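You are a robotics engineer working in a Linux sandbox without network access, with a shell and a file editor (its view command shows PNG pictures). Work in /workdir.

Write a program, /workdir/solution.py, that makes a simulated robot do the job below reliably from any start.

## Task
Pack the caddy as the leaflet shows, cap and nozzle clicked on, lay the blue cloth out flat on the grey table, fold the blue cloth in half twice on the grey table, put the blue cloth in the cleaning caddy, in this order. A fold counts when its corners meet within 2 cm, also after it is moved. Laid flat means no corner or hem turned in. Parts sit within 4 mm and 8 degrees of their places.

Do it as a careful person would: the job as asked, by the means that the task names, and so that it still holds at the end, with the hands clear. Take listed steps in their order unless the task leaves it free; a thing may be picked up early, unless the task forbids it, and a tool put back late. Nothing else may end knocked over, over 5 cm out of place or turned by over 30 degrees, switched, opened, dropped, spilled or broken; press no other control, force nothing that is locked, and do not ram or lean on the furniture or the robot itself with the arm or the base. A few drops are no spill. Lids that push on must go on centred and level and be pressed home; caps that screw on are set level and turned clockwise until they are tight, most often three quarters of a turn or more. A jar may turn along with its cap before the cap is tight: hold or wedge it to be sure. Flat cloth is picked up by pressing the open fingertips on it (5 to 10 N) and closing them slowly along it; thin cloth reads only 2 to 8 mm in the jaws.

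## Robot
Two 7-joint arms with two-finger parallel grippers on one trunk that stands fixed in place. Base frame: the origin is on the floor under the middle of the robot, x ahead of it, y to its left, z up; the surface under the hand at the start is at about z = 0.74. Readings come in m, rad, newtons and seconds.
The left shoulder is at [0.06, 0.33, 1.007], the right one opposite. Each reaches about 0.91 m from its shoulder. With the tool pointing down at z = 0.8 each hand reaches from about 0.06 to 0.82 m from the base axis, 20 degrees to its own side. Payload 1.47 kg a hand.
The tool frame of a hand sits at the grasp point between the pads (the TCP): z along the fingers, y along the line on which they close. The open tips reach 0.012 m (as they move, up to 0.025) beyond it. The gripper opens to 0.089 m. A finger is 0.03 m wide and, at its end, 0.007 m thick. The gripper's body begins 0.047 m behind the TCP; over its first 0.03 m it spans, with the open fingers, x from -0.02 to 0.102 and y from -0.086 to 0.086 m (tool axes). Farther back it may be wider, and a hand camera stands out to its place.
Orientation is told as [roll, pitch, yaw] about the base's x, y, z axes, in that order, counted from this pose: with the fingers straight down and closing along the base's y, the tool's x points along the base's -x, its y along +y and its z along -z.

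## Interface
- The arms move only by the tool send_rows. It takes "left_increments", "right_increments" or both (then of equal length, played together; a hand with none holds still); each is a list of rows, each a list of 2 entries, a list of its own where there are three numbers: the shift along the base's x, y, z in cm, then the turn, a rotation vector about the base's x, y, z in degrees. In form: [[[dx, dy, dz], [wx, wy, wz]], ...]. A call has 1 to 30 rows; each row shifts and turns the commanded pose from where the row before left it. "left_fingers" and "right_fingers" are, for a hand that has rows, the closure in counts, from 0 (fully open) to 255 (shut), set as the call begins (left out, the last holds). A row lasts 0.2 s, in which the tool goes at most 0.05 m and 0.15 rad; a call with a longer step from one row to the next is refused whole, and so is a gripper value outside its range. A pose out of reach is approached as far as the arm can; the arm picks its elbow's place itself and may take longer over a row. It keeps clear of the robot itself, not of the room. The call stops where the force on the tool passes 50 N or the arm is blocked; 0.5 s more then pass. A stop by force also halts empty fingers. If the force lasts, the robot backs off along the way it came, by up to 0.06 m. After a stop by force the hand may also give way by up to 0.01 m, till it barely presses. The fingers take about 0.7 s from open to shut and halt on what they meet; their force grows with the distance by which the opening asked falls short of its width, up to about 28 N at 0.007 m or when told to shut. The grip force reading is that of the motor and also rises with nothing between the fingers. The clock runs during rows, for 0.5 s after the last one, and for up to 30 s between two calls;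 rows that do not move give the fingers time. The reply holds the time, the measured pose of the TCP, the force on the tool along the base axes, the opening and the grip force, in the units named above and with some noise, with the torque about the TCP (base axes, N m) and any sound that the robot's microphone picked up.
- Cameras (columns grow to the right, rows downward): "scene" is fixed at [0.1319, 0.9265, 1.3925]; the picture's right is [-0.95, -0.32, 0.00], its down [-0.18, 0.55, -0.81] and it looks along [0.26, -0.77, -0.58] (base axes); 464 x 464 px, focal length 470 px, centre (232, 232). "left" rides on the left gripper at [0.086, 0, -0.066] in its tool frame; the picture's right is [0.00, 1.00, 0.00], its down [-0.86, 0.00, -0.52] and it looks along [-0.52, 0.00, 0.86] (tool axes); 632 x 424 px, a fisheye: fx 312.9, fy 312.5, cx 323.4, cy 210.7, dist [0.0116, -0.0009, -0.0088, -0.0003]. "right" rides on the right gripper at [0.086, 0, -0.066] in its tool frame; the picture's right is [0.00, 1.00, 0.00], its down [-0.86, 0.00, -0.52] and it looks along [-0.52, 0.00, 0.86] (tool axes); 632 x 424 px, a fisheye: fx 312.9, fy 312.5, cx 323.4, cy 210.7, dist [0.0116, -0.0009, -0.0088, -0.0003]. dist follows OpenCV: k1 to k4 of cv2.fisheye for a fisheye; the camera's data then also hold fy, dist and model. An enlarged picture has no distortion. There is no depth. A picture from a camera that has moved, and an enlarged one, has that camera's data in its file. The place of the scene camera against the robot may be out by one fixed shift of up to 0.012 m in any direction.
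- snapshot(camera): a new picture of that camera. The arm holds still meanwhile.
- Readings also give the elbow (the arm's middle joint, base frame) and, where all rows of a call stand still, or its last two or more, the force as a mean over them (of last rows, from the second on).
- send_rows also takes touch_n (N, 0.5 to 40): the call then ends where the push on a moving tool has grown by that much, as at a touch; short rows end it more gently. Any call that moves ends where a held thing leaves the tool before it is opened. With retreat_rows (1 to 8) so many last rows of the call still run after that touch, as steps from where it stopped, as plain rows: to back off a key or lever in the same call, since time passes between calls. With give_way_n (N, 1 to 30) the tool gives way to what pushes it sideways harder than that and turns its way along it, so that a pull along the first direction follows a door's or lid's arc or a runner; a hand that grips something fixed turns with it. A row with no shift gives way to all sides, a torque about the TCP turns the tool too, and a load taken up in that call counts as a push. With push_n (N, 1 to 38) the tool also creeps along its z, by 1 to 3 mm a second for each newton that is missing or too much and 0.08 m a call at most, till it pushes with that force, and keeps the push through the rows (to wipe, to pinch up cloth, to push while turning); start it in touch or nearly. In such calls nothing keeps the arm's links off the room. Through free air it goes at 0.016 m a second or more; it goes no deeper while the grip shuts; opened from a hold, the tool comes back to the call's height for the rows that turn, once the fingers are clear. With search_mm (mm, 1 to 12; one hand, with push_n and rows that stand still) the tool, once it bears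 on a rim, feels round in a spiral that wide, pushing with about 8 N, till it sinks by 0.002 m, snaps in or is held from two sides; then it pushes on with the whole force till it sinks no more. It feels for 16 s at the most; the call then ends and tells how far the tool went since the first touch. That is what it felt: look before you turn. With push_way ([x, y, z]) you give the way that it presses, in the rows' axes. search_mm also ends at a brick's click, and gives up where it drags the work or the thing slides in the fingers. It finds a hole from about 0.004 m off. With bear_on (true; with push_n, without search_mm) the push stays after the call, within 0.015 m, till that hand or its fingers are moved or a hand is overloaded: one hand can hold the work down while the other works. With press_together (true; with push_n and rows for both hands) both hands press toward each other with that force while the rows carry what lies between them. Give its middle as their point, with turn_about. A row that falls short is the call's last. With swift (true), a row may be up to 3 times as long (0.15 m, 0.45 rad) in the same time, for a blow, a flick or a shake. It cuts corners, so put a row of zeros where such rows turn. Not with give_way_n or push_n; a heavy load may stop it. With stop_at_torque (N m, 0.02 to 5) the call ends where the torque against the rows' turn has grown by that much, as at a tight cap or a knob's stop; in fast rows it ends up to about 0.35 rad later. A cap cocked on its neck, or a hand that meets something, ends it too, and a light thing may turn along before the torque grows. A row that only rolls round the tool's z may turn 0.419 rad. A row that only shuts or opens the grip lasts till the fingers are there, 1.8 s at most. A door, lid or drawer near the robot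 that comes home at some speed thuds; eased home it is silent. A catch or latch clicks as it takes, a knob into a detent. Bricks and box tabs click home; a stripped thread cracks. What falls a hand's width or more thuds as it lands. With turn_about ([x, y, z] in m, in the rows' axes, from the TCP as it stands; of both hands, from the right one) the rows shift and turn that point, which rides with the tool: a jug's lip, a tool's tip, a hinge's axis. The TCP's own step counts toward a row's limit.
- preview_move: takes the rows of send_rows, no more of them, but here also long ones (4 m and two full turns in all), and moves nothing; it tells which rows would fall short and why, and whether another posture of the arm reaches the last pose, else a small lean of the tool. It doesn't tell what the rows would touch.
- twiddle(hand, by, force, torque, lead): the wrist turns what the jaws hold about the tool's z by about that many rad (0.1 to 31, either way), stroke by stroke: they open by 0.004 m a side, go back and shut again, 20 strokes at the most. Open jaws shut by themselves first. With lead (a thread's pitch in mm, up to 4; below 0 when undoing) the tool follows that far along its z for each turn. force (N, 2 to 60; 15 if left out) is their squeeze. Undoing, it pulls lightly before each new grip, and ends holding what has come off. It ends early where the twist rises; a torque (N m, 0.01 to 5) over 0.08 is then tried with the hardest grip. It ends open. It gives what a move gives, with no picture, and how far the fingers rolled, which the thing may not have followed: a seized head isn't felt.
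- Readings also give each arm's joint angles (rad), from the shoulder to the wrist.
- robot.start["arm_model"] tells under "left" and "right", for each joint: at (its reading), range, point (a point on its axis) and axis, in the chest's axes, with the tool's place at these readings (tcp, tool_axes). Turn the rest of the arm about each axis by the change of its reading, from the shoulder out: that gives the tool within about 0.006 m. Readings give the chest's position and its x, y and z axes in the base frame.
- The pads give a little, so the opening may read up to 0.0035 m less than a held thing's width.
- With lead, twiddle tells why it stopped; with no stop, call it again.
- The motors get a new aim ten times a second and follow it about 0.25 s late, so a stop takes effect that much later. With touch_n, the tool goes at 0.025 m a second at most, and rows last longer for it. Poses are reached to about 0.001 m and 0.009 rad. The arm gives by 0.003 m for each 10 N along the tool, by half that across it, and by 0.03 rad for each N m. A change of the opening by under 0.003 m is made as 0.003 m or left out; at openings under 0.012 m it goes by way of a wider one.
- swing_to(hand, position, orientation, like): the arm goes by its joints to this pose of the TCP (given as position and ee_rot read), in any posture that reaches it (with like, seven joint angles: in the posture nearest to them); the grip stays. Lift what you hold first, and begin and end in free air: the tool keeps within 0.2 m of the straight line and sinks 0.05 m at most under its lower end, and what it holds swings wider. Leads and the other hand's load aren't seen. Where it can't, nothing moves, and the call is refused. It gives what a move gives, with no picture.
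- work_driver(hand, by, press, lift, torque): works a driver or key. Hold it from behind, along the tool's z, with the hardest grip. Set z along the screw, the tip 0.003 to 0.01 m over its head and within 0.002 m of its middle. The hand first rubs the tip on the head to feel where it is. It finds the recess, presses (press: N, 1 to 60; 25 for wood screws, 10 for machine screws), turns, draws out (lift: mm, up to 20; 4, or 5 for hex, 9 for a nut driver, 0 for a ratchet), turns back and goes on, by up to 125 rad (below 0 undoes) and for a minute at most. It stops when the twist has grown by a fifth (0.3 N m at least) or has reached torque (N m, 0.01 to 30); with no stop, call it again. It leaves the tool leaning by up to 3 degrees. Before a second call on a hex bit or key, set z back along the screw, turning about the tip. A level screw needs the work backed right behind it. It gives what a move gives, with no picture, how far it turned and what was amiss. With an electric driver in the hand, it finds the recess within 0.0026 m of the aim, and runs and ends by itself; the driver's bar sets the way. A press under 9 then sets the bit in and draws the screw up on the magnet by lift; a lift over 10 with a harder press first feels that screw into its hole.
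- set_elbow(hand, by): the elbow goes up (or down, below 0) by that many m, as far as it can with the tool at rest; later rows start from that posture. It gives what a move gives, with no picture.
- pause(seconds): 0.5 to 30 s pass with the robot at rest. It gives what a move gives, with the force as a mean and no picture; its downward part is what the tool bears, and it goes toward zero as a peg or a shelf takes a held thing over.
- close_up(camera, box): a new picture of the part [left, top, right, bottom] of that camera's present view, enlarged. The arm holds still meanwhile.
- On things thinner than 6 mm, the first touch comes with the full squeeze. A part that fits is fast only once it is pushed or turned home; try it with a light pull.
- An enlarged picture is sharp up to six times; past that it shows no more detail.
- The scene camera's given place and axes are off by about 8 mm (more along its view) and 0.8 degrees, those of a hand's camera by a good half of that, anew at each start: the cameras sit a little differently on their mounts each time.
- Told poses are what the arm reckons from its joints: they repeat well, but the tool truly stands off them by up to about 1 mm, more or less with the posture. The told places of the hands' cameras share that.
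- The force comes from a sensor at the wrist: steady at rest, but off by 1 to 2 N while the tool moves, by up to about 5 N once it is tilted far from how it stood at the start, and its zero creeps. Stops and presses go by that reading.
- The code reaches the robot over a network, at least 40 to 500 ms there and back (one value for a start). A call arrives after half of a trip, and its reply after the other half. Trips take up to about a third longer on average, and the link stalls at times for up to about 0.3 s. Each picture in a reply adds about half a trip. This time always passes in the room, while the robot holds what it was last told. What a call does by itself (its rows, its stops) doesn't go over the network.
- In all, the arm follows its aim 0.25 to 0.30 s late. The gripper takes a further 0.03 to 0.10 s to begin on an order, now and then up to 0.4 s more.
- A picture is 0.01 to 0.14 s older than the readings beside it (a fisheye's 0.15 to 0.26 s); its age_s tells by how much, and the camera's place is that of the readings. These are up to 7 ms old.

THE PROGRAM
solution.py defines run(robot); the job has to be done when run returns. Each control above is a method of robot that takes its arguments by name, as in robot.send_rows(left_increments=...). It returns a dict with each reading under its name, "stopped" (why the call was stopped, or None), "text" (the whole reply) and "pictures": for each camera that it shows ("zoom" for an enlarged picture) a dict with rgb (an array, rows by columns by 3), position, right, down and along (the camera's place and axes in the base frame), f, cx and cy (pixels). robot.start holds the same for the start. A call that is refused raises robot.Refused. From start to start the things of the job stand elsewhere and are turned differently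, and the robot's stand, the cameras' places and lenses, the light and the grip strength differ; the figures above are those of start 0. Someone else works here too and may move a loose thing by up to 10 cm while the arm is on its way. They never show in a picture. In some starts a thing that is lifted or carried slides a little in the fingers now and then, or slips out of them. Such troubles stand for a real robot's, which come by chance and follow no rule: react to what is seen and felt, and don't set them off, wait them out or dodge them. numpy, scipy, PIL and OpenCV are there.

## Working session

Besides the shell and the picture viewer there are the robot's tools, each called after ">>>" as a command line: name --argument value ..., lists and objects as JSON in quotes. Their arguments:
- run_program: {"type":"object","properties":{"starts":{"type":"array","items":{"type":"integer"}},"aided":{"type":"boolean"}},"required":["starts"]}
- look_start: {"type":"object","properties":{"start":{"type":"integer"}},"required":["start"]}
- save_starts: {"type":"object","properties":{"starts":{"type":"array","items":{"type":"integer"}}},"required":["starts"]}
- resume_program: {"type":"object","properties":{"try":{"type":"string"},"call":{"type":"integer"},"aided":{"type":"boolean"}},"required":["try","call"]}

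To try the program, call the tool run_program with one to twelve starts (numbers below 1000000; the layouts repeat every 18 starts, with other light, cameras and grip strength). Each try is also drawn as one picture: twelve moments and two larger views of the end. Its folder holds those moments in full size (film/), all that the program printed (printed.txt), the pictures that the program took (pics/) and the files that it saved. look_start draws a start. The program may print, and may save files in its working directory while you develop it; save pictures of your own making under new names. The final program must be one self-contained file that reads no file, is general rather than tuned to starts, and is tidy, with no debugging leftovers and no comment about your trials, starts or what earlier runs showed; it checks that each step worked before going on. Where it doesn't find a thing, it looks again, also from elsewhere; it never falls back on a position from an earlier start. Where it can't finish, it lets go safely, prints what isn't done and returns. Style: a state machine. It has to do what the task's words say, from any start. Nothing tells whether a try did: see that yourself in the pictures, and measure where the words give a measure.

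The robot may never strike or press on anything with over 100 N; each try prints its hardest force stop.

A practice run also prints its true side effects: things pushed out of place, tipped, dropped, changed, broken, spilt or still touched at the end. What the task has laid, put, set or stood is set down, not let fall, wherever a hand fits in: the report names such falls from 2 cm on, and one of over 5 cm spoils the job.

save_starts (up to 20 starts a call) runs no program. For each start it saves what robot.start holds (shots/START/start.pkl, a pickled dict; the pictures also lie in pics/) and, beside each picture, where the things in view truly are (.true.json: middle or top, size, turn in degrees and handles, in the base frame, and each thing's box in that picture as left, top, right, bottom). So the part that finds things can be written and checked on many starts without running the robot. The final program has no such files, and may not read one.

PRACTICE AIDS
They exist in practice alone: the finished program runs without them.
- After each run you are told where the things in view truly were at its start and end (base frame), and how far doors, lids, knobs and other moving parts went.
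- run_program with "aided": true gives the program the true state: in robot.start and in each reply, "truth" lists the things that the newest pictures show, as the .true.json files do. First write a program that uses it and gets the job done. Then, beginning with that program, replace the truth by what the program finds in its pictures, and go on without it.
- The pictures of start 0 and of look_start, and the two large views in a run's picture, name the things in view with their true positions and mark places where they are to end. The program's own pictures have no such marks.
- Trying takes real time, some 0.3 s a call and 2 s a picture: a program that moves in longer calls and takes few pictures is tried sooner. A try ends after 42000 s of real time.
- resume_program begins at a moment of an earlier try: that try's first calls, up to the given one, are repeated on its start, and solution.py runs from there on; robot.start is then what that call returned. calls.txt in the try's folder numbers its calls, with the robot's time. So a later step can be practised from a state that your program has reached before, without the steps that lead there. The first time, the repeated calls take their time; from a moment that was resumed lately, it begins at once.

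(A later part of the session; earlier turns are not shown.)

```bash
cd /workdir && cat src/h_fold.py
```

```text
# ---------------------------------------------------------------- folding the cloth

STEPS = ("pack the caddy", "lay the cloth out flat", "fold the cloth once", "fold the cloth twice",
         "put the cloth in the caddy")


class Folder(Packer):
    """The states that lay the cloth flat, fold it twice and put it in the caddy."""

    def __init__(self, robot):
        super().__init__(robot)
        self.hem = self.quad = self.flap = self.open_side = self.overhanging = None
        self.pinches, self.lower_corners, self.misleading = {}, {}, []
        self.cloth_centre, self.skew, self.steps_done = np.array([0.44, 0.0, TABLE]), 0.0, 0

    def after_packing(self):
        self.steps_done = 1
        if self.room.cloth.any():
            self.cloth_centre = GRID[self.room.cloth].mean(0)
        return self.find_corners

    def holds_cloth(self, hands):
        return all(0.0008 < self.body.gap(hand) < 0.016 for hand in hands)

    def planner(self):
        return ClothPlanner(self.body, self.room)

    def outline(self, hand, point, radius):
        return Outline(self.cameras.look(hand, point + radius * SPOKES, 0.0))

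    def note_cloth(self, outline):
        """Takes the cloth's place from an outline, and tells whether that is where it was expected."""
        before = self.cloth_centre
        if outline.area > 0.005:
            self.cloth_centre = at_height(outline.points.mean(0), TABLE)
            self.room.cloth = paint(np.zeros(GRID.shape[:2], np.float32), outline.points, 1) > 0
        return outline.area > 0.005 and np.linalg.norm(self.cloth_centre - before) < 0.06

    def look_at_folded(self, radius):
        """The cloth's four sides as seen from straight above; the other hand meanwhile looks where the caddy is."""
        for _ in range(3):
            x, y, _ = self.cloth_centre
            caddy = self.room.slabs[CADDY].centre
            self.travel({"left": overhead(max(x, 0.32), y, 0.99 + radius, 20),
                         "right": overhead(caddy[0], min(caddy[1], y - 0.33))}, gaps=BOTH_OPEN)
            outline = self.outline("left", self.cloth_centre, radius)
            if outline.seen.mean() < 0.9:
                outline = Outline(self.cameras.look("left"))
            if self.note_cloth(outline):
                break
        self.see_slab(CADDY, self.cameras.look("right"))
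        return outline.quad

    def hover(self, poses, gap=FULL_GAP):
        """Takes the hands over those poses; if the arms get in each other's way, the farther hand goes first."""
        goals = {hand: (at_height(p, 0.86), R) for hand, (p, R) in poses.items()}
        return (self.travel(goals, gaps=dict.fromkeys(goals, gap))
                or all(self.travel({hand: goals[hand]}) for hand in sorted(goals, key=lambda hand: -goals[hand][0][0])))

    def see_pinch(self, hand, pinch, within):
        return self.outline(hand, pinch.point, within + 0.045).pinch_near(pinch, within)

    def still_there(self, hand, corner):
        """Whether a close look shows a corner of the folded cloth where it was."""
        points = self.outline(hand, corner.point, 0.07).points
        return np.linalg.norm(points[(points @ corner.outward).argmax()] - corner.point) < 0.025

    def trust(self, pinch):
        """A place's score, less for each time that a try near it came to nothing."""
        return pinch.score - 0.5 * sum(np.linalg.norm(pinch.point - point) < 0.015 for point in self.misleading)

    def find_corners(self):
        """Looks at the crumpled cloth from both sides, and picks two places on one hem to lift it by."""
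        self.attempt("find two corners of the cloth", 12)
        x, y, _ = self.cloth_centre
        x = max(min(x, GRID[self.room.cloth, 0].min(initial=1) + 0.12), 0.34)
        self.room.cloth_top, self.steps_done = TABLE + 0.075, 1
        self.travel({hand: overhead(x, y + 0.15 * side, 1.14, 22) for hand, side in SIDE.items()}, gaps=BOTH_OPEN)
        wide = {hand: self.cameras.look(hand) for hand in HANDS}
        self.see_slab(CADDY, wide["right"])
        self.see_slab(BOARD, wide["left"])
        whole = max((Outline(view) for view in wide.values()), key=lambda outline: outline.area)
        if not self.note_cloth(whole):
            return self.find_corners if whole.area > 0.005 else self.find_cloth
        planner = self.planner()
        cramped = planner.flat_place(1)[1] < 0.006
        if cramped and BOARD in self.room.slabs and not self.attempts["make room for the cloth"]:
            return self.widen_gap
        outlines = {hand: Outline(self.cameras.look(hand, whole.points[::10], 0.02)) for hand in HANDS}
        return self.choose_hem(planner, outlines)

    def whole_hems(self, outlines):
        """Pairs of corners, with how likely each is the two ends of a hem that runs counter-clockwise (1)
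        or clockwise (-1) from the right hand's to the left hand's."""
        outline = outlines["left"]
        for left, right, way in product(*(outlines[hand].corners[:5] for hand in HANDS), (1, -1)):
            start, apart = outline.index_of(right.point), np.linalg.norm(left.point - right.point)
            length = way * (outline.index_of(left.point) - start) % len(outline.points)
            if 250 < length < 400 and 0.15 < apart < CLOTH_SIDE + 0.02 and left.point[1] > right.point[1] - 0.08:
                pinches = {"left": left.pinch(left.edges[int(way < 0)]),
                           "right": right.pinch(right.edges[int(way > 0)])}
                trusts, straight = [self.trust(pinch) for pinch in pinches.values()], apart > max(0.32, length / 1100)
                wheeled = abs(unit(left.point - right.point)[0])
                merit = (min(trusts) + 0.3 * sum(trusts) + (0.6 - 0.6 * wheeled if straight else -0.3 - 0.6 * (way < 0))
                         - 50 * max(outline.hollow(start, way * length) - 0.012, 0) - 0.02 * max(length - 365, 0))
                yield merit, way, pinches, 0.135

    def part_hems(self, outlines):
        """Corners, each with a place some way along a hem that leads off from it, and how likely that hem is free."""
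        for (hand, outline), way in product(outlines.items(), (1, -1)):
            spin = -SIDE[hand] * way
            for corner, length in product(outline.corners[:3], range(150, 300, 10)):
                start = outline.index_of(corner.point)
                held, short = corner.pinch(corner.edges[int(spin > 0)]), outline.hem_at(start + spin * length, spin)
                if short and (held.point - short.point)[1] * SIDE[hand] > -0.05:
                    merit = (self.trust(held) + self.trust(short) + length / 400 + 0.3 - 0.4 * (way < 0)
                             - 40 * max(outline.hollow(start, spin * length) - 0.005, 0))
                    yield 0.2 * merit, way, {hand: held, other(hand): short}, max(0.0004 * length, 0.08)

    def choose_hem(self, planner, outlines):
        """Takes the likeliest hem that the hands can get at and lift, and finds where it is to be laid;
        the cloth is first drawn clear where the only good ones lie too close to something."""
        places, crowded = {}, None
        hems = sorted([*self.whole_hems(outlines), *self.part_hems(outlines)], key=lambda hem: -hem[0])
        for merit, way, pinches, half in hems[:80]:
            if crowded and merit < 0.9:
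                break
            short_hand = next((hand for hand in HANDS if not pinches[hand].at_corner), None)
            if way not in places:
                places[way], _ = planner.flat_place(way)
            self.hem, self.pinches = replace(places[way], half=half, short_hand=short_hand), pinches
            poses, _ = holding_poses(pinches)
            routes = {hand: [pinches[hand].pose()] + route for hand, route in hoisting(poses, self.hem).items()}
            if hands_apart(poses) > 0.025 and planner.ease([routes], 0.04, 0.11)[0] > 0.02:
                return self.take_hem
            free = {hand: pinch for hand, pinch in pinches.items() if planner.free_run(*pinch.pose(), np.zeros((1, 3)))}
            if len(free) == 1 and merit > 0.33 and not crowded and self.attempts["draw the cloth clear"] < 3:
                crowded = self.hem, free
        if crowded is None:
            return self.find_corners
        self.hem, self.pinches = crowded
        return self.draw_clear

    def draw_clear(self):
        """Presses the fingertips on the place that is free, and draws the cloth towards that hand's side."""
        self.attempt("draw the cloth clear", 3)
        (hand, pinch), = self.pinches.items()
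        p, R = pinch.pose(0.02, -0.008)
        towards = unit(SIDE[hand] * self.hem.line + 2 * (self.hem.middle - self.cloth_centre))
        shifts = np.linspace(0, 0.085, 18)[:, None] * towards
        way = shifts[max(self.planner().free_run(p, R, shifts) - 1, 0)]
        if self.hover({hand: (p, R)}, 0.02) and self.see_pinch(hand, pinch, 0.025):
            self.go({hand: [(p + z * UP, R) for z in (0.06, 0.03, 0.008)]}, 0.02)
            self.go({hand: [(p, R)] * 3}, push_n=5)
            self.shift([hand], [way], 0.008, push_n=5)
            self.shift([hand], [0.02 * UP, 0.08 * UP], 0.02)
            self.cloth_centre = self.cloth_centre + way / 2
        return self.find_corners

    def find_cloth(self):
        x, y = LOOKOUTS[self.attempt("find the cloth", 6) % len(LOOKOUTS)]
        self.note_cloth(Outline(self.look_down_on(x, y)))
        return self.find_corners

    def widen_gap(self):
        """Pushes the end of the board that is in the cloth's way a little aside."""
        self.attempt("make room for the cloth", 1)
        board = self.room.slabs[BOARD]
        side = np.sign(board.own(self.room.slabs[CADDY].centre)[0])
        self.push_board(side, {along: 5 * board.place([0, along, 0])[1] for along in (-0.11, -0.08, 0.08, 0.11)}, 0.06)
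        return self.find_corners

    def pinch_hem(self, pinches):
        """Pinches those places after a close look, and tells whether all are then held; if not, none is."""
        todo = {hand: pinch for hand, pinch in pinches.items() if not self.holds_cloth([hand])}
        for gap, outside, within in ((0.04, 0.005, 0.025), (0.05, 0.01, 0.04)):
            if not self.hover({hand: pinch.pose() for hand, pinch in todo.items()}, gap):
                break
            seen = {hand: self.see_pinch(hand, pinch, within) for hand, pinch in todo.items()}
            if None in seen.values():
                self.misleading += [todo[hand].point for hand in todo if seen[hand] is None]
                break
            poses = {hand: pinch.pose(gap, outside) for hand, pinch in seen.items()}
            self.go({hand: [(p + z * UP, R) for z in (0.06, 0.03, 0.008)] for hand, (p, R) in poses.items()}, 0.02)
            self.go({hand: [pose] * 3 for hand, pose in poses.items()}, push_n=7)
            self.shift(seen, [0.0005 * UP] * 2, gap=0)
            todo = {hand: seen[hand] for hand in seen if not self.holds_cloth([hand])}
            if not todo:
                return True
            self.shift(todo, [0.02 * UP, 0.06 * UP], 0.02)
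        self.misleading += [pinch.point for pinch in todo.values()]
        for hand in set(pinches) - set(todo):
            self.body.move(hand, at_height(self.body.at(hand), 0.803), step=0.02)
            self.let_cloth_go([hand], pinches[hand].out)
        return False

    def let_cloth_go(self, hands, out):
        """Opens while moving outward, so that the pinched pleat unrolls."""
        self.shift(hands, [0.05 * out, 0.05 * out + 0.03 * UP], 0.025, 0.05)

    def take_hem(self):
        poses, first = holding_poses(self.pinches)
        if first is not None:
            if not self.pinch_hem({first: self.pinches[first]}):
                return self.find_corners
            self.shift([first], [poses[first][0] - self.pinches[first].pose()[0]], 0.02)
        return self.hang_cloth if self.pinch_hem(self.pinches) else self.find_corners

    def hang_cloth(self):
        """Lifts the cloth till it hangs free, and stretches the hem between the hands; one that is held short of
        a corner is to be laid that much less to that side."""
        tries = self.attempt("lay the cloth flat", 7)
        self.go(hoisting({hand: self.body.pose(hand) for hand in HANDS}, self.hem))
        self.go(replace(self.hem, half=0.175).routes(LAYING[:1]), touch_n=2)
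        self.hem.half = np.linalg.norm(self.body.at("left") - self.body.at("right")) / 2 - 0.002
        aside = SIDE.get(self.hem.short_hand, 0) * (self.hem.half - Hem.half)
        self.hem.middle = self.hem.middle + aside * self.hem.line
        return self.brush_out if tries > 2 and tries % 2 else self.draw_out

    def brush_out(self):
        """Drags the lower hem over the table on its other face, which opens a corner that stays turned under."""
        self.go(self.hem.routes(BRUSHING[:1] * 4), 0.035)
        self.go(self.hem.routes(BRUSHING[1:] + LAYING[:1] * 4), 0.03)
        return self.draw_out

    def draw_out(self):
        """Draws the hanging cloth out over the table, and lets its hem go."""
        self.go(self.hem.routes(LAYING), 0.035)
        self.let_cloth_go(HANDS, self.hem.out)
        self.cloth_centre, self.misleading = self.hem.middle, []
        return self.check_flat

    def check_flat(self):
        self.quad = self.look_at_folded(0.24)
        if self.quad is None or not self.quad.is_flat(0.009 + 0.0015 * self.attempts["lay the cloth flat"]):
            return self.find_corners
        self.room.cloth_top, self.steps_done = TABLE + 0.03, 2
        return self.first_fold

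    def first_fold(self):
        """Lifts the cloth by a hem, and turns it so that the hands can later take an end of the strip side by side."""
        self.attempt("fold the cloth", 5)
        planner = self.planner()
        self.hem = planner.strip_place()
        out = planner.side_to_lift(self.quad, self.hem)
        self.skew = self.quad.skew(out)
        if not self.pinch_hem(self.quad.pinches(out)):
            return self.check_flat
        self.hem.half = np.linalg.norm(self.body.at("left") - self.body.at("right")) / 2
        self.go(peeling({hand: self.body.pose(hand) for hand in HANDS}, self.quad.centre, self.hem), 0.035)
        return self.lay_half

    def lay_half(self):
        """Drags the lower hem over the table till its corners trail, lays half of the cloth down and looks where they
        lie; it is lifted again if one of them is turned in."""
        hem, tries = self.hem, self.attempt("lay half of the cloth down", 15)
        self.body.still(HANDS, 2)
        self.go(hem.routes(HALVING[1:]), 0.03)
        if not self.holds_cloth(HANDS):
            return self.put_cloth_down
        self.lower_corners, whole = {}, True
        for hand, side in SIDE.items():
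            expected = Corner(hem.middle + side * CLOTH_SIDE / 2 * hem.line, np.array([-hem.out, -side * hem.line]))
            outline = self.outline(hand, expected.point, 0.09)
            seen = outline.square_corner(expected, 0.05)
            self.lower_corners[hand] = (seen or expected).point
            whole &= seen is not None and outline.distance_to(seen.point) < 0.013
        if whole or tries % 3 == 0:
            return self.close_first_fold
        self.go(hem.routes([(-0.1, 0.95), (0.0, 1.1), HALVING[0]]), 0.035)
        return self.lay_half

    def put_cloth_down(self):
        """Lets a cloth that one hand has lost down on the table, to be laid out anew."""
        self.go({hand: [(at_height(self.body.at(hand), 0.815), None)] for hand in HANDS}, 0.03)
        self.let_cloth_go(HANDS, self.hem.out)
        self.cloth_centre = self.hem.middle
        return self.find_corners

    def close_first_fold(self):
        """Brings the held corners down on the lower ones, sharing the cloth's skew out along and across."""
        targets = [self.lower_corners[hand] + self.skew / 2 * (side * self.hem.out + self.hem.line)
                   - side * INSET * self.hem.line for hand, side in SIDE.items()]
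        line = unit(at_height(targets[0] - targets[1], 0))
        self.hem = Hem(np.mean(targets, axis=0), line, np.cross(UP, line), self.hem.half)
        self.go(self.hem.routes([(-0.057, 0.825), (-0.045, 0.81)]), 0.02)
        self.let_cloth_go(HANDS, self.hem.out)
        self.cloth_centre, self.open_side = self.hem.middle - CLOTH_SIDE / 4 * self.hem.out, self.hem.out
        return self.check_first_fold

    def check_first_fold(self):
        self.quad = self.look_at_folded(0.22)
        if self.quad is None or not self.quad.measures(CLOTH_SIDE + 0.004, CLOTH_SIDE / 2, 0.022):
            return self.find_corners
        self.steps_done, self.open_side = 3, self.quad.normal(self.open_side)
        return self.second_fold

    def second_fold(self):
        """Ploughs up both layers at the far end, with the outer fingers on the table."""
        self.attempt("fold the cloth again", 6)
        end, gap = self.quad.normal(np.cross(UP, self.open_side)), 0.048
        corner, across = self.quad.corner(self.open_side + 2 * end), np.cross(end, UP)
        lean = turn(np.radians(4) * np.cross(UP, end))
        tips = {hand: (at_height(place + 0.005 * end, TABLE + 0.0003), lean @ tool_axes(azimuth_of(camera)))
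                for hand, (place, camera) in side_by_side(corner.point, end, across).items()}
        poses = {hand: (by_tip(tip, R, gap, end), R) for hand, (tip, R) in tips.items()}
        self.hover({hand: (p + (0.02 if hand == "right" else 0.1) * R[:, 0], R) for hand, (p, R) in poses.items()})
        if not self.still_there("right", corner):
            return self.check_first_fold
        sinking = {hand: [(p + z * UP, R) for z in (0.07, 0.012, 0.003)] for hand, (p, R) in poses.items()}
        self.go(sinking, 0.025, gap)
        if not all(self.body.is_at(hand, p + 0.003 * UP, R, 0.006) for hand, (p, R) in poses.items()):
            self.shift(HANDS, [0.08 * UP])
            return self.check_first_fold
        self.go({hand: [(p - 0.001 * UP, R)] * 3 for hand, (p, R) in poses.items()}, push_n=5)
        for share in (2 / 3, 1 / 3):
            self.shift(HANDS, [-gap / 6 * end], gap=share * gap, push_n=5)
        self.shift(HANDS, [-0.005 * end + 0.001 * UP] * 2, gap=0)
        if not self.holds_cloth(HANDS):
            self.shift(HANDS, [np.zeros(3), 0.02 * end + 0.01 * UP, 0.02 * end + 0.06 * UP], 0.02, 0.03)
            return self.check_first_fold
        self.flap = (corner, end)
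        return self.close_second_fold

    def close_second_fold(self):
        """Turns the end over, looks whether the strip has slid meanwhile, and wipes the held hems on to the near ones.
        The flap draws in sideways as it unrolls, so it is carried a little towards the open side."""
        corner, end = self.flap
        across, target = np.cross(end, UP), self.quad.corner(self.open_side - 2 * end)
        goal = target.point + 0.045 * end + ((self.body.at("right") - corner.point) @ across + 0.004) * across
        way = at_height(goal - self.body.at("right"), 0)
        arc = ((0.02, 0.02), (0.2, 0.09), (0.5, 0.12), (0.8, 0.075))
        self.shift(HANDS, [share * way + z * UP for share, z in arc], 0.025)
        seen = self.outline("right", target.point, 0.08).square_corner(target, 0.03) or target
        way = at_height(goal + (seen.point - target.point) @ end * end, 0.781) - self.body.at("right")
        self.shift(HANDS, [way + 0.012 * end + 0.015 * UP, way], 0.02)
        self.shift(HANDS, [-0.065 * end, -0.07 * end + 0.03 * UP], 0.02, 0.03)
        poses = {hand: self.body.pose(hand) for hand in HANDS}
        self.go({hand: [(p + 0.06 * R[:, 0] + 0.07 * UP, R)] for hand, (p, R) in poses.items()})
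        self.cloth_centre = target.point + CLOTH_SIDE / 4 * (end - across)
        return self.check_second_fold

    def check_second_fold(self):
        self.quad = self.look_at_folded(0.15)
        if self.quad is None or not self.quad.measures(CLOTH_SIDE / 2 + 0.003, CLOTH_SIDE / 2 + 0.003, 0.025):
            return self.find_corners
        self.steps_done, self.open_side = 4, self.quad.normal(self.open_side)
        return self.push_to_edge

    def open_corner(self):
        """The corner of the twice folded cloth at which its own four corners lie."""
        return self.quad.corner(self.open_side + np.cross(self.open_side, UP))

    def push_to_edge(self):
        """The right hand's lower pad waits below the table's edge, and the left hand's open fingers push the folded
        cloth by its far side till its open corner stands out over that pad."""
        self.attempt("bring the cloth to the table's edge", 6)
        corner, forward = self.open_corner().point, self.quad.normal(np.cross(self.open_side, UP))
        back = np.mean([self.quad.corner(side * self.open_side - forward).point for side in (1, -1)], axis=0)
        touch = at_height(back - 0.011 * forward, TABLE + tip_length(FULL_GAP) + 0.0015)
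        R = tool_axes(azimuth_of(-forward))

        def short_of_edge(point, x=NEAR_EDGE - OVERHANG):
            return max((x - point[0]) / forward[0], 0) * forward

        def waiting(y, z=TABLE - 0.0195):
            return under_edge(NEAR_EDGE - 0.006, y + 0.011, z)

        beside = (corner + short_of_edge(corner))[1] - 0.04
        if not self.travel({"left": (at_height(touch - 0.016 * forward, 0.86), R), "right": waiting(beside, 0.82)},
                           gaps={"left": FULL_GAP, "right": 0.08}):
            return self.check_second_fold
        if not self.still_there("left", self.quad.corner(self.open_side - forward)):
            return self.check_second_fold
        sinking = [under_edge(NEAR_EDGE - 0.009, beside, TABLE + z) for z in (0.015, -0.005)] + [waiting(beside)] * 2
        self.go({"left": [(touch - 0.016 * forward + z * UP, R) for z in (0.02, 0.002, 0, 0)], "right": sinking}, 0.02)
        push = short_of_edge(corner, NEAR_EDGE + 0.005)
        for _ in range(4):
            touch, corner = touch + push, corner + push
            step = 0.012 if push[0] < -0.03 else 0.005
            self.go({"right": [waiting((corner + short_of_edge(corner))[1])], "left": [(touch, R)]}, step)
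            self.cloth_centre = corner + CLOTH_SIDE / 4 * (-forward - self.open_side)
            corner = self.see_overhang(corner)
            if corner is None:
                break
            push = short_of_edge(corner)
            if push[0] > -0.002:
                self.overhanging = corner
                return self.take_folded
        return self.leave_edge

    def see_overhang(self, expected):
        """The open corner as the right hand sees it from the side: how near the layers reach, and how far to the right.
        Only what is close to the cloth's bulk counts, since the table's narrow rim may look blue too."""
        view = self.cameras.look("right", expected, 0.05)
        blue = np.uint8(view.coloured("blue"))
        blue, bulk = (cv2.morphologyEx(blue, cv2.MORPH_OPEN, np.ones((width, width))) for width in (3, 13))
        points = view.on_level(np.argwhere(blue & cv2.dilate(bulk, np.ones((41, 41))))[:, ::-1], CLOTH_LEVEL)
        points = points[np.linalg.norm(points - expected, axis=1) < 0.05]
        if len(points) < 100:
            return None
        x = points[:, 0].min()
        return np.array([x, points[points[:, 0] < x + 0.02, 1].min(), CLOTH_LEVEL])

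    def leave_edge(self):
        """Takes the hands up from the table's edge and apart, to look at the folded cloth anew."""
        left, right = (self.body.at(hand) for hand in HANDS)
        self.go({"left": [(left + [0.004, 0, 0.004], None), (at_height(left, 0.87), None),
                          (at_height(left + [0, 0.1, 0], 0.95), None)],
                 "right": [(right + [-0.004, 0, 0.004], None), (at_height(right - [0.004, 0, 0], 0.87), None),
                           (at_height(right + [0.1, -0.08, 0], 0.95), tool_axes(-np.pi / 2))]}, 0.025)
        return self.check_second_fold

    def take_folded(self):
        """Raises the pad under the open corner, slides it in while the left hand holds against, and takes the four
        layers by their faces; then lifts a little and looks whether one of them has stayed behind."""
        tries, corner = self.attempt("pick up the folded cloth", 4), self.overhanging
        y, inside = corner[1] + 0.011, (NEAR_EDGE + 0.007, corner[1] + 0.011, TABLE + 0.005, 38)
        rising = [(NEAR_EDGE - 0.006, y, TABLE + z, lean) for z, lean in ((-0.019, 30), (-0.004, 33), (0.004, 38))]
        self.go({"right": [under_edge(*station) for station in rising + [inside]]}, 0.005)
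        if not self.body.is_at("right", *under_edge(*inside), 0.004):
            return self.leave_edge
        for gap in (0.055, 0.035, 0.018, 0.0):
            self.go({"right": [under_edge(*inside, max(gap, 0.006))]}, gap=gap)
        self.shift(["left"], [[0.012, 0, 0], [0.012, 0, 0.1]], 0.025)
        p, R = self.body.pose("right")
        self.go({"right": [(p + [0.004, 0, 0.02], R), (p + [0.035, 0.012, 0.07], R)]}, 0.015)
        patch = corner + box_points((0.008, 0.022), (0.006, 0.018), (0, 0), 0.003)
        view = self.cameras.look("right", corner, 0.06)
        left_behind = tries <= 2 and np.nanmean(view.sample(view.coloured("blue"), patch)) > 0.5
        if self.holds_cloth(["right"]) and not left_behind:
            return self.hoist_folded
        self.go({"right": [(p + [0.012, 0, 0.02], R), (p + [0.008, 0, 0.003], R)]}, 0.015)
        self.shift(["right"], [np.zeros(3), [-0.03, 0, 0.012], [-0.04, 0, 0.08]], 0.015, 0.04)
        return self.leave_edge

    def hoist_folded(self):
        """Lifts the cloth till it hangs by that corner."""
        p, R = self.body.pose("right")
        self.travel({"left": overhead(*LOOKOUTS[0])})
        hanging = p + [0.085, 0, 0.23]
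        self.go({"right": [(p + [0.035, 0, 0.06], R), (hanging, tool_axes(-np.pi / 2)),
                           (at_height(hanging, STOWING[0][1]), None)]}, 0.03)
        return self.stow_folded

    def stow_folded(self):
        """Carries the cloth to the caddy, looks whether that is still in its place, and draws it into the tray."""
        self.attempt("find the caddy's tray", 6)
        (route, way), before = self.planner().stowing(), self.room.slabs[CADDY].place(CADDY.outline)
        self.body.follow({"right": self.body.rows_along("right", self.body.way_round("right", *route[0]), 0.035)})
        self.body.still(["right"], 2)
        if not self.holds_cloth(["right"]):
            return self.find_corners
        view = self.cameras.look("right")
        self.confirm_slab(CADDY, view, view.coloured("blue")) or self.see_slab(CADDY, view)
        if np.abs(self.room.slabs[CADDY].place(CADDY.outline) - before).max() > 0.012:
            return self.stow_folded
        self.go({"right": route}, 0.025)
        if not self.body.is_at("right", *route[-1], 0.015):
            raise GiveUp("the hand doesn't get down into the caddy's tray")
        self.shift(["right"], [0.012 * way + 0.004 * UP, 0.03 * way + 0.03 * UP, 0.03 * way + 0.08 * UP], 0.015, 0.035)
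        return self.check_stowed

    def check_stowed(self):
        """Looks whether the cloth lies within the tray and still has its folded size."""
        caddy = self.room.slabs[CADDY]
        tray = caddy.place(CADDY.pockets[0].mean(0))
        self.travel({"right": overhead(*tray[:2], 1.1, 20)}, gaps={"right": FULL_GAP})
        outline = Outline(self.cameras.look("right", tray + 0.17 * SPOKES, 0.0), HOLE_FLOOR + 0.008)
        own = caddy.own(outline.points[::10])
        beyond = np.abs(own - CADDY.pockets[0].mean(0)) - np.ptp(CADDY.pockets[0], axis=0) / 2
        if outline.area < 0.7 * (CLOTH_SIDE / 2) ** 2 or beyond[:, :2].max() > 0.015:
            raise GiveUp("the cloth doesn't lie within the caddy's tray")
        self.steps_done = 5
        return self.finish

    def finish(self):
        for hand in HANDS:
            self.park(hand)

    def let_everything_go(self):
        """Lowers what the hands hold till it rests on something, opens them and takes them clear."""
        for hand in (hand for hand in HANDS if 0.0008 < self.body.gap(hand) < 0.055 and self.body.grips(hand)):
            self.body.move(hand, at_height(self.body.at(hand), LOW), step=0.01, touch_n=3)
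            self.let_go(hand, FULL_GAP)
        self.finish()
```

```bash
cd /workdir && cat src/f_cloth.py
```

```text
# ---------------------------------------------------------------- the cloth

CLOTH_SIDE, CLOTH_LEVEL, INSET = 0.35, TABLE + 0.002, 0.018


@dataclass
class Pinch:
    """A place on a hem: the hem's direction from there to the other hand's place, its outward normal, and how much it
    looks like a hem that lies flat. The hand's camera points to the other hand at a corner, elsewhere away from it."""
    point: np.ndarray
    along: np.ndarray
    out: np.ndarray
    score: float
    at_corner: bool

    def pose(self, gap=0.04, outside=0.005):
        """Fingers astride the hem, the outer one on the table, and a little way in from a corner."""
        p = self.point + INSET * self.at_corner * self.along - (gap / 2 - outside) * self.out
        return at_height(p, LOW), tool_axes(azimuth_of(self.along if self.at_corner else -self.along))


@dataclass
class Corner:
    """A corner of the cloth's outline: the two edges that leave it, clockwise and counter-clockwise round the cloth,
    and how much it looks like a corner of the hem that lies flat."""
    point: np.ndarray
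    edges: np.ndarray
    score: float = 1.0

    @property
    def outward(self):
        return -unit(self.edges.sum(0))

    def pinch(self, direction):
        """The place beside the corner on that one of its edges which runs most nearly that way."""
        along = self.edges[(self.edges @ direction).argmax()]
        out = np.cross(along, UP) * np.sign(np.cross(along, UP) @ self.outward)
        return Pinch(self.point, along, out, self.score, True)


def fit_line(points):
    """A point on the best line through the points, and its direction from the first to the last."""
    middle = points.mean(0)
    along = np.linalg.svd(points - middle, full_matrices=False)[2][0]
    return middle, along if along @ (points[-1] - points[0]) > 0 else -along


def meeting_point(first, second):
    (a, along_a), (b, along_b) = first, second
    return a + along_a * np.cross(b - a, along_b)[2] / (np.cross(along_a, along_b)[2] or 1e-9)


class Outline:
    """The cloth's outline in a picture, laid on the table: counter-clockwise, a point to the millimetre."""

    def __init__(self, view, level=CLOTH_LEVEL):
        self.view = view
        blue = cv2.morphologyEx(np.uint8(view.coloured("blue") & ~view.fingers), cv2.MORPH_OPEN, np.ones((3, 3)))
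        contours = cv2.findContours(blue, cv2.RETR_EXTERNAL, cv2.CHAIN_APPROX_NONE)[0]
        pixels = max(contours, key=cv2.contourArea, default=np.zeros((1, 1, 2), int))[:, 0]
        unseen = cv2.dilate(np.uint8(np.pad(view.fingers, 1, constant_values=True)), np.ones((9, 9)))[1:-1, 1:-1]
        points = np.c_[view.on_level(gaussian_filter1d(np.float64(pixels), 1.5, axis=0, mode="wrap"), level),
                       unseen[pixels[:, 1], pixels[:, 0]]]
        area = cv2.contourArea(np.float32(points[:, :2]), oriented=True)
        points = np.r_[points, points[:1]][::1 if area > 0 else -1]
        walked = np.r_[0, np.cumsum(np.minimum(np.linalg.norm(np.diff(points[:, :2], axis=0), axis=1), 0.01))]
        millimetres = np.arange(0, walked[-1] + 1e-9, 0.001)
        points = np.column_stack([np.interp(millimetres, walked, column) for column in points.T])
        self.points, self.seen, self.area = points[:, :3], points[:, 3] < 0.5, abs(area)

    def stretch(self, start, first, last):
        """The points from so many millimetres along the outline to so many, either way."""
        steps = (start + np.arange(first, last, np.sign(last - first))) % len(self.points)
        return self.points[steps][self.seen[steps]]

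    def unevenness(self, points):
        """How much the cloth's shade varies over those points; creases and ridges make it vary."""
        shade = self.view.sample(self.view.rgb[..., 2], points)
        shade = shade[shade > 0]
        return shade.std() / shade.mean() if len(shade) else 1.0

    def hem_at(self, index, spin):
        """The place at that point for a hand that comes along the outline counter-clockwise (1) or clockwise (-1)."""
        points = self.stretch(index, -25 * spin, 40 * spin)
        if len(points) < 45:
            return None
        middle, ahead = fit_line(points)
        out = spin * np.cross(ahead, UP)
        point = middle + (self.points[index % len(self.points)] - middle) @ ahead * ahead
        offsets = np.array(list(product(np.linspace(-0.02, 0.02, 6), np.linspace(-0.04, -0.004, 6))))
        score = 1 - np.abs((points - middle) @ out).max() / 0.005 - 4 * self.unevenness(point + offsets @ [ahead, out])
        return Pinch(point, -ahead, out, score, False)

    def corner_at(self, index, near=4, far=22):
        sides = [self.stretch(index, way * near, way * far) for way in (-1, 1)]
        if min(len(side) for side in sides) < 0.4 * (far - near):
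            return None
        lines = [fit_line(side) for side in sides]
        point, edges = meeting_point(*lines), np.array([along for _, along in lines])
        runs = []
        for way, along in zip((-1, 1), edges):
            away = self.stretch(index, way * near, way * 120) - point
            astray = np.abs(np.cross(away, along)[:, 2]) > 0.0012 + 0.08 * (away @ along)
            runs.append(away[np.r_[astray, True].argmax() - 1] @ along * ~astray[0])
        blunt = np.linalg.norm(self.points[index] - point) - 2 * self.view.grain(point)
        shares = np.array(list(product(np.linspace(0.004, 0.03, 6), repeat=2)))
        uneven = self.unevenness(point + shares[shares.sum(1) < 0.045] @ edges)
        score = (1 - abs(angle(*edges) - np.pi / 2) / 0.6 - max(blunt, 0) / 0.004 - 4 * uneven
                 - np.clip(1 - np.array(runs) / 0.045, 0, 1).sum())
        return Corner(point, edges, score)

    @cached_property
    def corners(self):
        """The places where the outline turns by about a right angle, the best first."""
        before, after = (unit(way * (np.roll(self.points, -9 * way, 0) - self.points)) for way in (-1, 1))
        turning = np.arctan2(np.cross(before, after)[:, 2], (before * after).sum(1)) * self.seen
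        peaks = np.flatnonzero((turning > 0.75) & (turning == maximum_filter1d(turning, 21, mode="wrap")))
        found = [self.corner_at(index) for index in peaks]
        return sorted((corner for corner in found if corner and corner.score > -2), key=lambda corner: -corner.score)

    def index_of(self, point):
        return int(np.linalg.norm(self.points - point, axis=1).argmin())

    def hollow(self, start, length):
        """How deep the deepest bay is in a stretch of the outline; a free hem has none."""
        points = np.float32(self.stretch(start, 0, length)[::5, :2])
        hull = cv2.convexHull(points)
        return max((cv2.pointPolygonTest(hull, (float(x), float(y)), True) for x, y in points), default=1.0)

    def corner_near(self, point, outward, within):
        """The best corner near that point which faces about that way."""
        near = [corner for corner in self.corners
                if np.linalg.norm((corner.point - point)[:2]) < within and angle(corner.outward, outward) < 0.7]
        return max(near, key=lambda corner: corner.score - 25 * np.linalg.norm((corner.point - point)[:2]),
                   default=None)

    def pinch_near(self, expected, within):
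        """The same kind of place to pinch as the expected one, near it and turned about the same way."""
        if expected.at_corner:
            corner = (self.corner_near(expected.point, expected.out - expected.along, within)
                      or self.square_corner(Corner(expected.point, np.array([expected.along, -expected.out])), 0.015))
            return corner and corner.pinch(expected.along)
        seen = self.hem_at(self.index_of(expected.point), int(np.sign(np.cross(expected.along, expected.out)[2])))
        fits = seen and np.linalg.norm(seen.point - expected.point) < within and angle(seen.out, expected.out) < 0.5
        return seen if fits else None

    def square_corner(self, expected, within):
        """Where two straight sides would meet near the expected corner, whether or not its tip is curled."""
        near = np.linalg.norm(self.points - expected.point, axis=1) < within + 0.03
        tip = int(np.where(near, self.points @ expected.outward, -9).argmax())
        corner = self.corner_at(tip, 20, 60) if near.any() else None
        fits = corner and np.linalg.norm(corner.point - expected.point) < within and abs(np.dot(*corner.edges)) < 0.3
        return corner if fits else None

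    def distance_to(self, point):
        return np.linalg.norm(self.points - point, axis=1).min()

    @cached_property
    def quad(self):
        """The outline taken as four straight sides, if it is all in view."""
        if self.area < 0.01 or self.seen.mean() < 0.9:
            return None
        box = cv2.boxPoints(cv2.minAreaRect(np.float32(self.points[:, :2])))
        ends = np.sort([(self.points[:, :2] @ way).argmax() for way in box - box.mean(0)])
        lengths = (np.roll(ends, -1) - ends) % len(self.points)
        sides = [self.stretch(end, 3, max(length - 3, 4)) for end, length in zip(ends, lengths)]
        if min(len(side) for side in sides) < 60:
            return None
        lines = [fit_line(side[len(side) // 8:-len(side) // 8]) for side in sides]
        points = np.array([meeting_point(lines[i - 1], lines[i]) for i in range(4)])
        dents = [np.cross(along, side - middle)[:, 2].max() for side, (middle, along) in zip(sides, lines)]
        return Quad(points, self.points[ends], np.array(dents))


@dataclass
class Quad:
    """Four sides, counter-clockwise: where they meet, the outline's tips there, and how far each is dented."""
    points: np.ndarray
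    tips: np.ndarray
    dents: np.ndarray

    @property
    def centre(self):
        return self.points.mean(0)

    @property
    def lengths(self):
        return np.linalg.norm(np.roll(self.points, -1, 0) - self.points, axis=1)

    def corner(self, direction):
        """The corner that lies most nearly that way from the middle."""
        i = int((unit(self.points - self.centre) @ direction).argmax())
        return Corner(self.points[i], unit(self.points[[i - 1, (i + 1) % 4]] - self.points[i]))

    def normal(self, direction):
        """The outward normal of the side that faces most nearly that way."""
        normals = unit(np.cross(np.roll(self.points, -1, 0) - self.points, UP))
        return normals[(normals @ direction).argmax()]

    def pinches(self, out):
        """The hands' places at the two ends of the side with that normal."""
        line = np.cross(out, UP)
        return {hand: self.corner(out + side * line).pinch(-side * line) for hand, side in SIDE.items()}

    def skew(self, out):
        """How far the side with that normal is shifted against the opposite one, towards the left hand's end."""
        left, right = (pinch.point for pinch in self.pinches(out).values())
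        far_right, far_left = (pinch.point for pinch in self.pinches(-out).values())
        return (left + right - far_left - far_right) @ unit(far_left - far_right) / 2

    def measures(self, long, short, within):
        """Whether the sides are straight and of those lengths."""
        expected = np.array([long, short] * 2)
        off = min(np.abs(self.lengths - sides).max() for sides in (expected, expected[::-1]))
        return off < within and self.dents.max() < 0.6 * within

    def is_flat(self, within):
        """A hem that is turned in shortens two sides; a corner that is turned in leaves a dent."""
        full_sized = self.lengths.min() > CLOTH_SIDE - within and self.lengths.max() < CLOTH_SIDE + 0.02
        return full_sized and self.dents.max() < within


# ---------------------------------------------------------------- how to handle the cloth

HANG, LOW = 1.12, TABLE + 0.0275
LAYING = [(-0.2335, HANG), (-0.2335, 1.1), (-0.18, 1.076), (-0.135, 1.058), (-0.1, 1.038), (0.0915, 0.82),
          (0.1315, 0.804)]
BRUSHING = [(0.1, HANG + 0.005), (0.1, 1.096), (0.07, 1.078), (0.0, 1.066), (-0.1, 1.05), (-0.16, 1.04), (-0.2, 1.09)]
HALVING = [(0.065, HANG + 0.005), (0.062, 1.096), (0.035, 1.078), (-0.04, 1.066), (-0.075, 1.052), (-0.11, 1.03),
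           (-0.2, 0.915), (-0.16, 0.885), (-0.12, 0.845)]
TAKE_FROM_SIDE, TAKE_APART, OVERHANG = 0.014, 0.127, 0.019
STOWING = [(-0.141, 1.15), (-0.141, 1.04), (-0.141, 0.99), (-0.111, 0.965), (-0.061, 0.93), (0.055, 0.818),
           (0.083, 0.794)]


@dataclass
class Hem:
    """A hem stretched between the hands: a point that its middle passes over, the direction to the left hand,
    its outward normal, half the distance between the hands, and the hand, if any, that holds it short of a corner."""
    middle: np.ndarray
    line: np.ndarray
    out: np.ndarray
    half: float = 0.157
    short_hand: str = None

    def poses(self, along, z):
        """Both hands' poses at that distance outward and that height; they lean forward where the reach is long."""
        poses = {}
        for hand, side in SIDE.items():
            p = at_height(self.middle + side * self.half * self.line + along * self.out, z)
            reaching = np.clip(2.5 * (np.hypot(p[0], p[1] - 0.33 * side) - 0.6) + z - HANG, 0, 0.4)
            camera = side * self.line * (1 if hand == self.short_hand else -1)
            poses[hand] = p, turn([0, -reaching, 0]) @ tool_axes(azimuth_of(camera))
        return poses

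    def routes(self, stations):
        return {hand: [self.poses(*station)[hand] for station in stations] for hand in HANDS}

    def border(self, first, last):
        """Points over the ground that the cloth covers between two stations."""
        points = box_points((first, last), (-self.half - 0.018, self.half + 0.018), (0, 0), 0.02)
        return self.middle + points @ [self.out, self.line, UP]


def hands_apart(poses):
    """The least distance between the two hands while they pinch."""
    left, right = (p + hand_shape(0.0, 0.05)[1] @ R.T for p, R in poses.values())
    return np.linalg.norm(left[:, None] - right, axis=-1).min()


def holding_poses(pinches):
    """The hands' poses once both have pinched; and the hand, if the places are so close that one is needed,
    that goes first and draws its corner back to make room."""
    poses, first = {hand: pinches[hand].pose() for hand in HANDS}, "right" if pinches["right"].at_corner else "left"
    if hands_apart(poses) > 0.04:
        return poses, None
    p, R = poses[first]
    return poses | {first: (p - 0.04 * pinches[first].along + 0.03 * UP, R)}, first


def wheeling(starts, ends):
    """Routes that take both hands from one pair of poses to another, wheeling round the point between them."""
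    middles = [(poses["left"][0] + poses["right"][0]) / 2 for poses in (starts, ends)]
    spans = [(poses["left"][0] - poses["right"][0]) / 2 for poses in (starts, ends)]
    swing = (azimuth_of(spans[1]) - azimuth_of(spans[0]) + np.pi) % (2 * np.pi) - np.pi
    routes = {hand: [] for hand in HANDS}
    for share, (hand, side) in product(np.linspace(0, 1, 7)[1:], SIDE.items()):
        half = np.interp(share, (0, 1), np.linalg.norm(spans, axis=1)) * heading(azimuth_of(spans[0]) + share * swing)
        R = turn(share * rotvec(ends[hand][1] @ starts[hand][1].T)) @ starts[hand][1]
        routes[hand].append((middles[0] + share * (middles[1] - middles[0]) + side * half, R))
    return routes


def hoisting(poses, hem):
    """Routes from the table up to where the cloth hangs before it is laid out."""
    lifted = {hand: (p + 0.05 * UP, R) for hand, (p, R) in poses.items()}
    return {hand: [lifted[hand]] + route for hand, route in wheeling(lifted, hem.poses(*LAYING[0])).items()}


def peeling(poses, centre, strip):
    """Routes that peel the flat cloth off the table by a hem, and bring it to where it hangs before the first fold."""
    span = poses["left"][0] - poses["right"][0]
    line, half = unit(at_height(span, 0)), np.linalg.norm(span) / 2
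    lifted = Hem(centre, line, np.cross(UP, line), half)
    to_middle_line = -centre[1] * lifted.out[1]
    rising = lifted.routes([(0.07, 1.0), (max(to_middle_line, 0.04), HANG + 0.01)])
    hanging = replace(strip, half=half).poses(*HALVING[0])
    turning = wheeling({hand: route[-1] for hand, route in rising.items()}, hanging)
    return {hand: [(p + 0.03 * UP, R)] + rising[hand] + turning[hand] for hand, (p, R) in poses.items()}


def by_tip(tip, R, gap, side):
    """The tool's place when the end of the pad on that side is at the tip."""
    return tip - tip_length(gap) * R[:, 2] - gap / 2 * R[:, 1] * np.sign(R[:, 1] @ side)


def side_by_side(corner, end, open_side):
    """For each hand, its place on the end of a strip and its camera's direction, away from the other hand."""
    first = "left" if open_side[1] > 0 else "right"
    return {first: (corner - TAKE_FROM_SIDE * open_side, open_side),
            other(first): (corner - (TAKE_FROM_SIDE + TAKE_APART) * open_side, -open_side)}


def under_edge(x, y, z, lean=30, gap=0.08):
    """The right hand's pose, leaning over the table's edge by so many degrees, with its lower pad's end there."""
    R = turn([0, -np.radians(lean), 0]) @ tool_axes(-np.pi / 2)
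    return by_tip(np.array([x, y, z]), R, gap, -heading(0)), R


class ClothPlanner:
    """Chooses where on the table the cloth is handled, and from which side."""

    def __init__(self, body, room):
        self.arms, self.room = body.arms, room
        heights = room.heights(with_cloth=False)
        self.obstacles = Obstacles(heights)
        bare = np.uint8((heights < TABLE + 0.004) & (GRID[..., 0] < FAR_EDGE - 0.05))
        inside, outside = (cv2.distanceTransform(mask, cv2.DIST_L2, 5) for mask in (bare, 1 - bare))
        self.free = CELL * (inside - outside)

    def has_room(self, p, R, gap):
        """For each pose, whether the hand keeps clear of what stands on the table."""
        fingers, rest = hand_shape(0.0, gap)
        return ((self.obstacles.clearance(p + 0.004 * UP, R, fingers, 0.0025) > 0)
                & (self.obstacles.clearance(p, R, rest, 0.008) > 0))

    def free_run(self, p, R, shifts):
        """How many of those shifts, from the first on, a hand that is open to pinch can make."""
        return int(np.r_[self.has_room(p + shifts, np.array([R] * len(shifts)), 0.04), False].argmin())

    def ease(self, options, gap=0.05, apart=0.0):
        """For each option, a route for each hand in it: the joints' slack, less where a hand comes too near something
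        or the arms too near each other; below zero it can't be done."""
        eases, spines = [], []
        for hand in options[0]:
            p, R = (np.array(column) for column in zip(*(pose for option in options for pose in option[hand])))
            q = self.arms[hand].postures(p, R)
            slack = np.minimum(self.arms[hand].slack(q), 0.3)
            ease = np.where(self.has_room(p, R, gap), slack, -0.5).reshape(len(options), -1)
            wraps = (np.abs(np.diff(q[:, 6].reshape(ease.shape), axis=1)) > np.pi).any(1)
            eases.append(np.where(wraps, -0.5, ease.min(1)))
            spines.append(self.arms[hand].spine(q))
        if len(spines) == 2:
            distances = np.linalg.norm(spines[0][:, :, None] - spines[1][:, None], axis=-1)
            eases.append(8 * (distances.reshape(len(options), -1).min(1) - apart))
        return np.min(eases, axis=0)

    def room_for(self, points):
        return float(look_up(self.free, points).min())

    def flat_place(self, way):
        """Where to lay the cloth, away from the robot (1) or towards it (-1), and how much room it has there."""
        hems = [Hem(np.array([x, y, TABLE]), heading(yaw + np.pi / 2), way * heading(yaw)) for x, y, yaw in
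                product(np.arange(0.43, 0.545, 0.01), np.arange(-0.13, 0.17, 0.005), np.radians(range(-24, 25, 6)))]
        rooms = np.array([self.room_for(hem.border(-0.19, 0.18)) for hem in hems])
        merits = np.minimum(rooms, 0.035) - [0.08 * abs(hem.middle[0] - 0.46) + 0.03 * abs(hem.middle[1])
                                             + 0.015 * abs(hem.line[0]) for hem in hems]
        best = np.argsort(-merits)[:60]
        eases = self.ease([hems[i].routes(LAYING[::2] + [(0.185, 0.804)]) for i in best])
        i = best[np.argmax(merits[best] + 0.04 * eases - (eases < 0.03))]
        return hems[i], rooms[i]

    def strip_place(self):
        """Where the open side of the once folded cloth is to lie, so that the hands can then work side by side on it
        and push it to where the right hand can reach under the table's edge."""
        hems = []
        turns = np.radians(range(66, 85, 3))
        for x, y, turned in product(np.arange(0.41, 0.48, 0.015), np.arange(-0.09, 0.15, 0.015), turns):
            out = -heading(turned)
            hems.append(Hem(np.array([x, y, TABLE]) + CLOTH_SIDE / 4 * out, heading(turned + np.pi / 2), out))
        exits = np.array([hem.middle + (NEAR_EDGE - hem.middle[0]) / hem.line[0] * hem.line for hem in hems])
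        rooms = np.array([self.room_for(np.r_[hem.border(-0.2, 0.05), np.linspace(point, point - 0.19 * hem.out, 10)])
                          for hem, point in zip(hems, exits)])
        merits = 8 * np.minimum(rooms, 0.03) - 5 * np.maximum(-0.04 - exits[:, 1], 0)
        best = np.argsort(-merits, kind="stable")[:max((merits > 0.12).sum(), 30)]
        hems = [hems[i] for i in best]
        halving = self.ease([hem.routes(HALVING[:1] + HALVING[4::2] + [(0.01, 0.81)]) for hem in hems], apart=0.15)
        quartering = self.ease([{hand: [(at_height(place + along * hem.line, z), tool_axes(azimuth_of(camera)))
                                        for along, z in ((-0.18, LOW), (0, 0.89), (0.19, LOW + 0.01))]
                                 for hand, (place, camera) in side_by_side(hem.middle, hem.line, hem.out).items()}
                                for hem in hems])
        return hems[np.argmax(np.minimum(halving, quartering) + merits[best])]

    def side_to_lift(self, quad, strip):
        """The normal of the hem for the first fold. A cloth is never quite square: the hem should be one whose skew
        leaves the lower layer standing out at the strip's far end, where the second fold takes both layers."""
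        near, right, left = (quad.normal(heading(azimuth)) for azimuth in (np.pi, -np.pi / 2, np.pi / 2))
        if quad.skew(near) > -0.002:
            return near
        options = []
        for out in (right, left):
            poses = {hand: pinch.pose() for hand, pinch in quad.pinches(out).items()}
            options.append({hand: [poses[hand]] + route for hand, route in peeling(poses, quad.centre, strip).items()})
        return (near, right, left)[np.argmax([0.02, *np.minimum(self.ease(options, 0.04, 0.11), 0.09)])]

    def stowing(self):
        """The right hand's poses that draw the cloth, hanging by its open corner, along a diagonal of the caddy's tray,
        and the way that it goes. The cloth lands the same way up as it lay, or its layers would slide apart."""
        caddy, options = self.room.slabs[CADDY], []
        tray = caddy.place(CADDY.pockets[0].mean(0))
        for tilt, across in product(np.radians([33, 22, 10]), (1, -1)):
            way = unit(caddy.place([across, -1, 0]) - caddy.centre)
            start, aside = tray - (0.044 - 0.066 * tilt) * np.cross(UP, way), 0.027 * unit(tray - caddy.centre)
            R = tool_axes(azimuth_of(way) + np.pi / 2, tilt)
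            route = [(at_height(start + along * way + aside * (along < 0), z), R) for along, z in STOWING]
            options.append((route, way))
        eases = self.ease([{"right": route} for route, _ in options], 0.03)
        return options[int(np.argmax(np.minimum(eases, 0.15)))]
```

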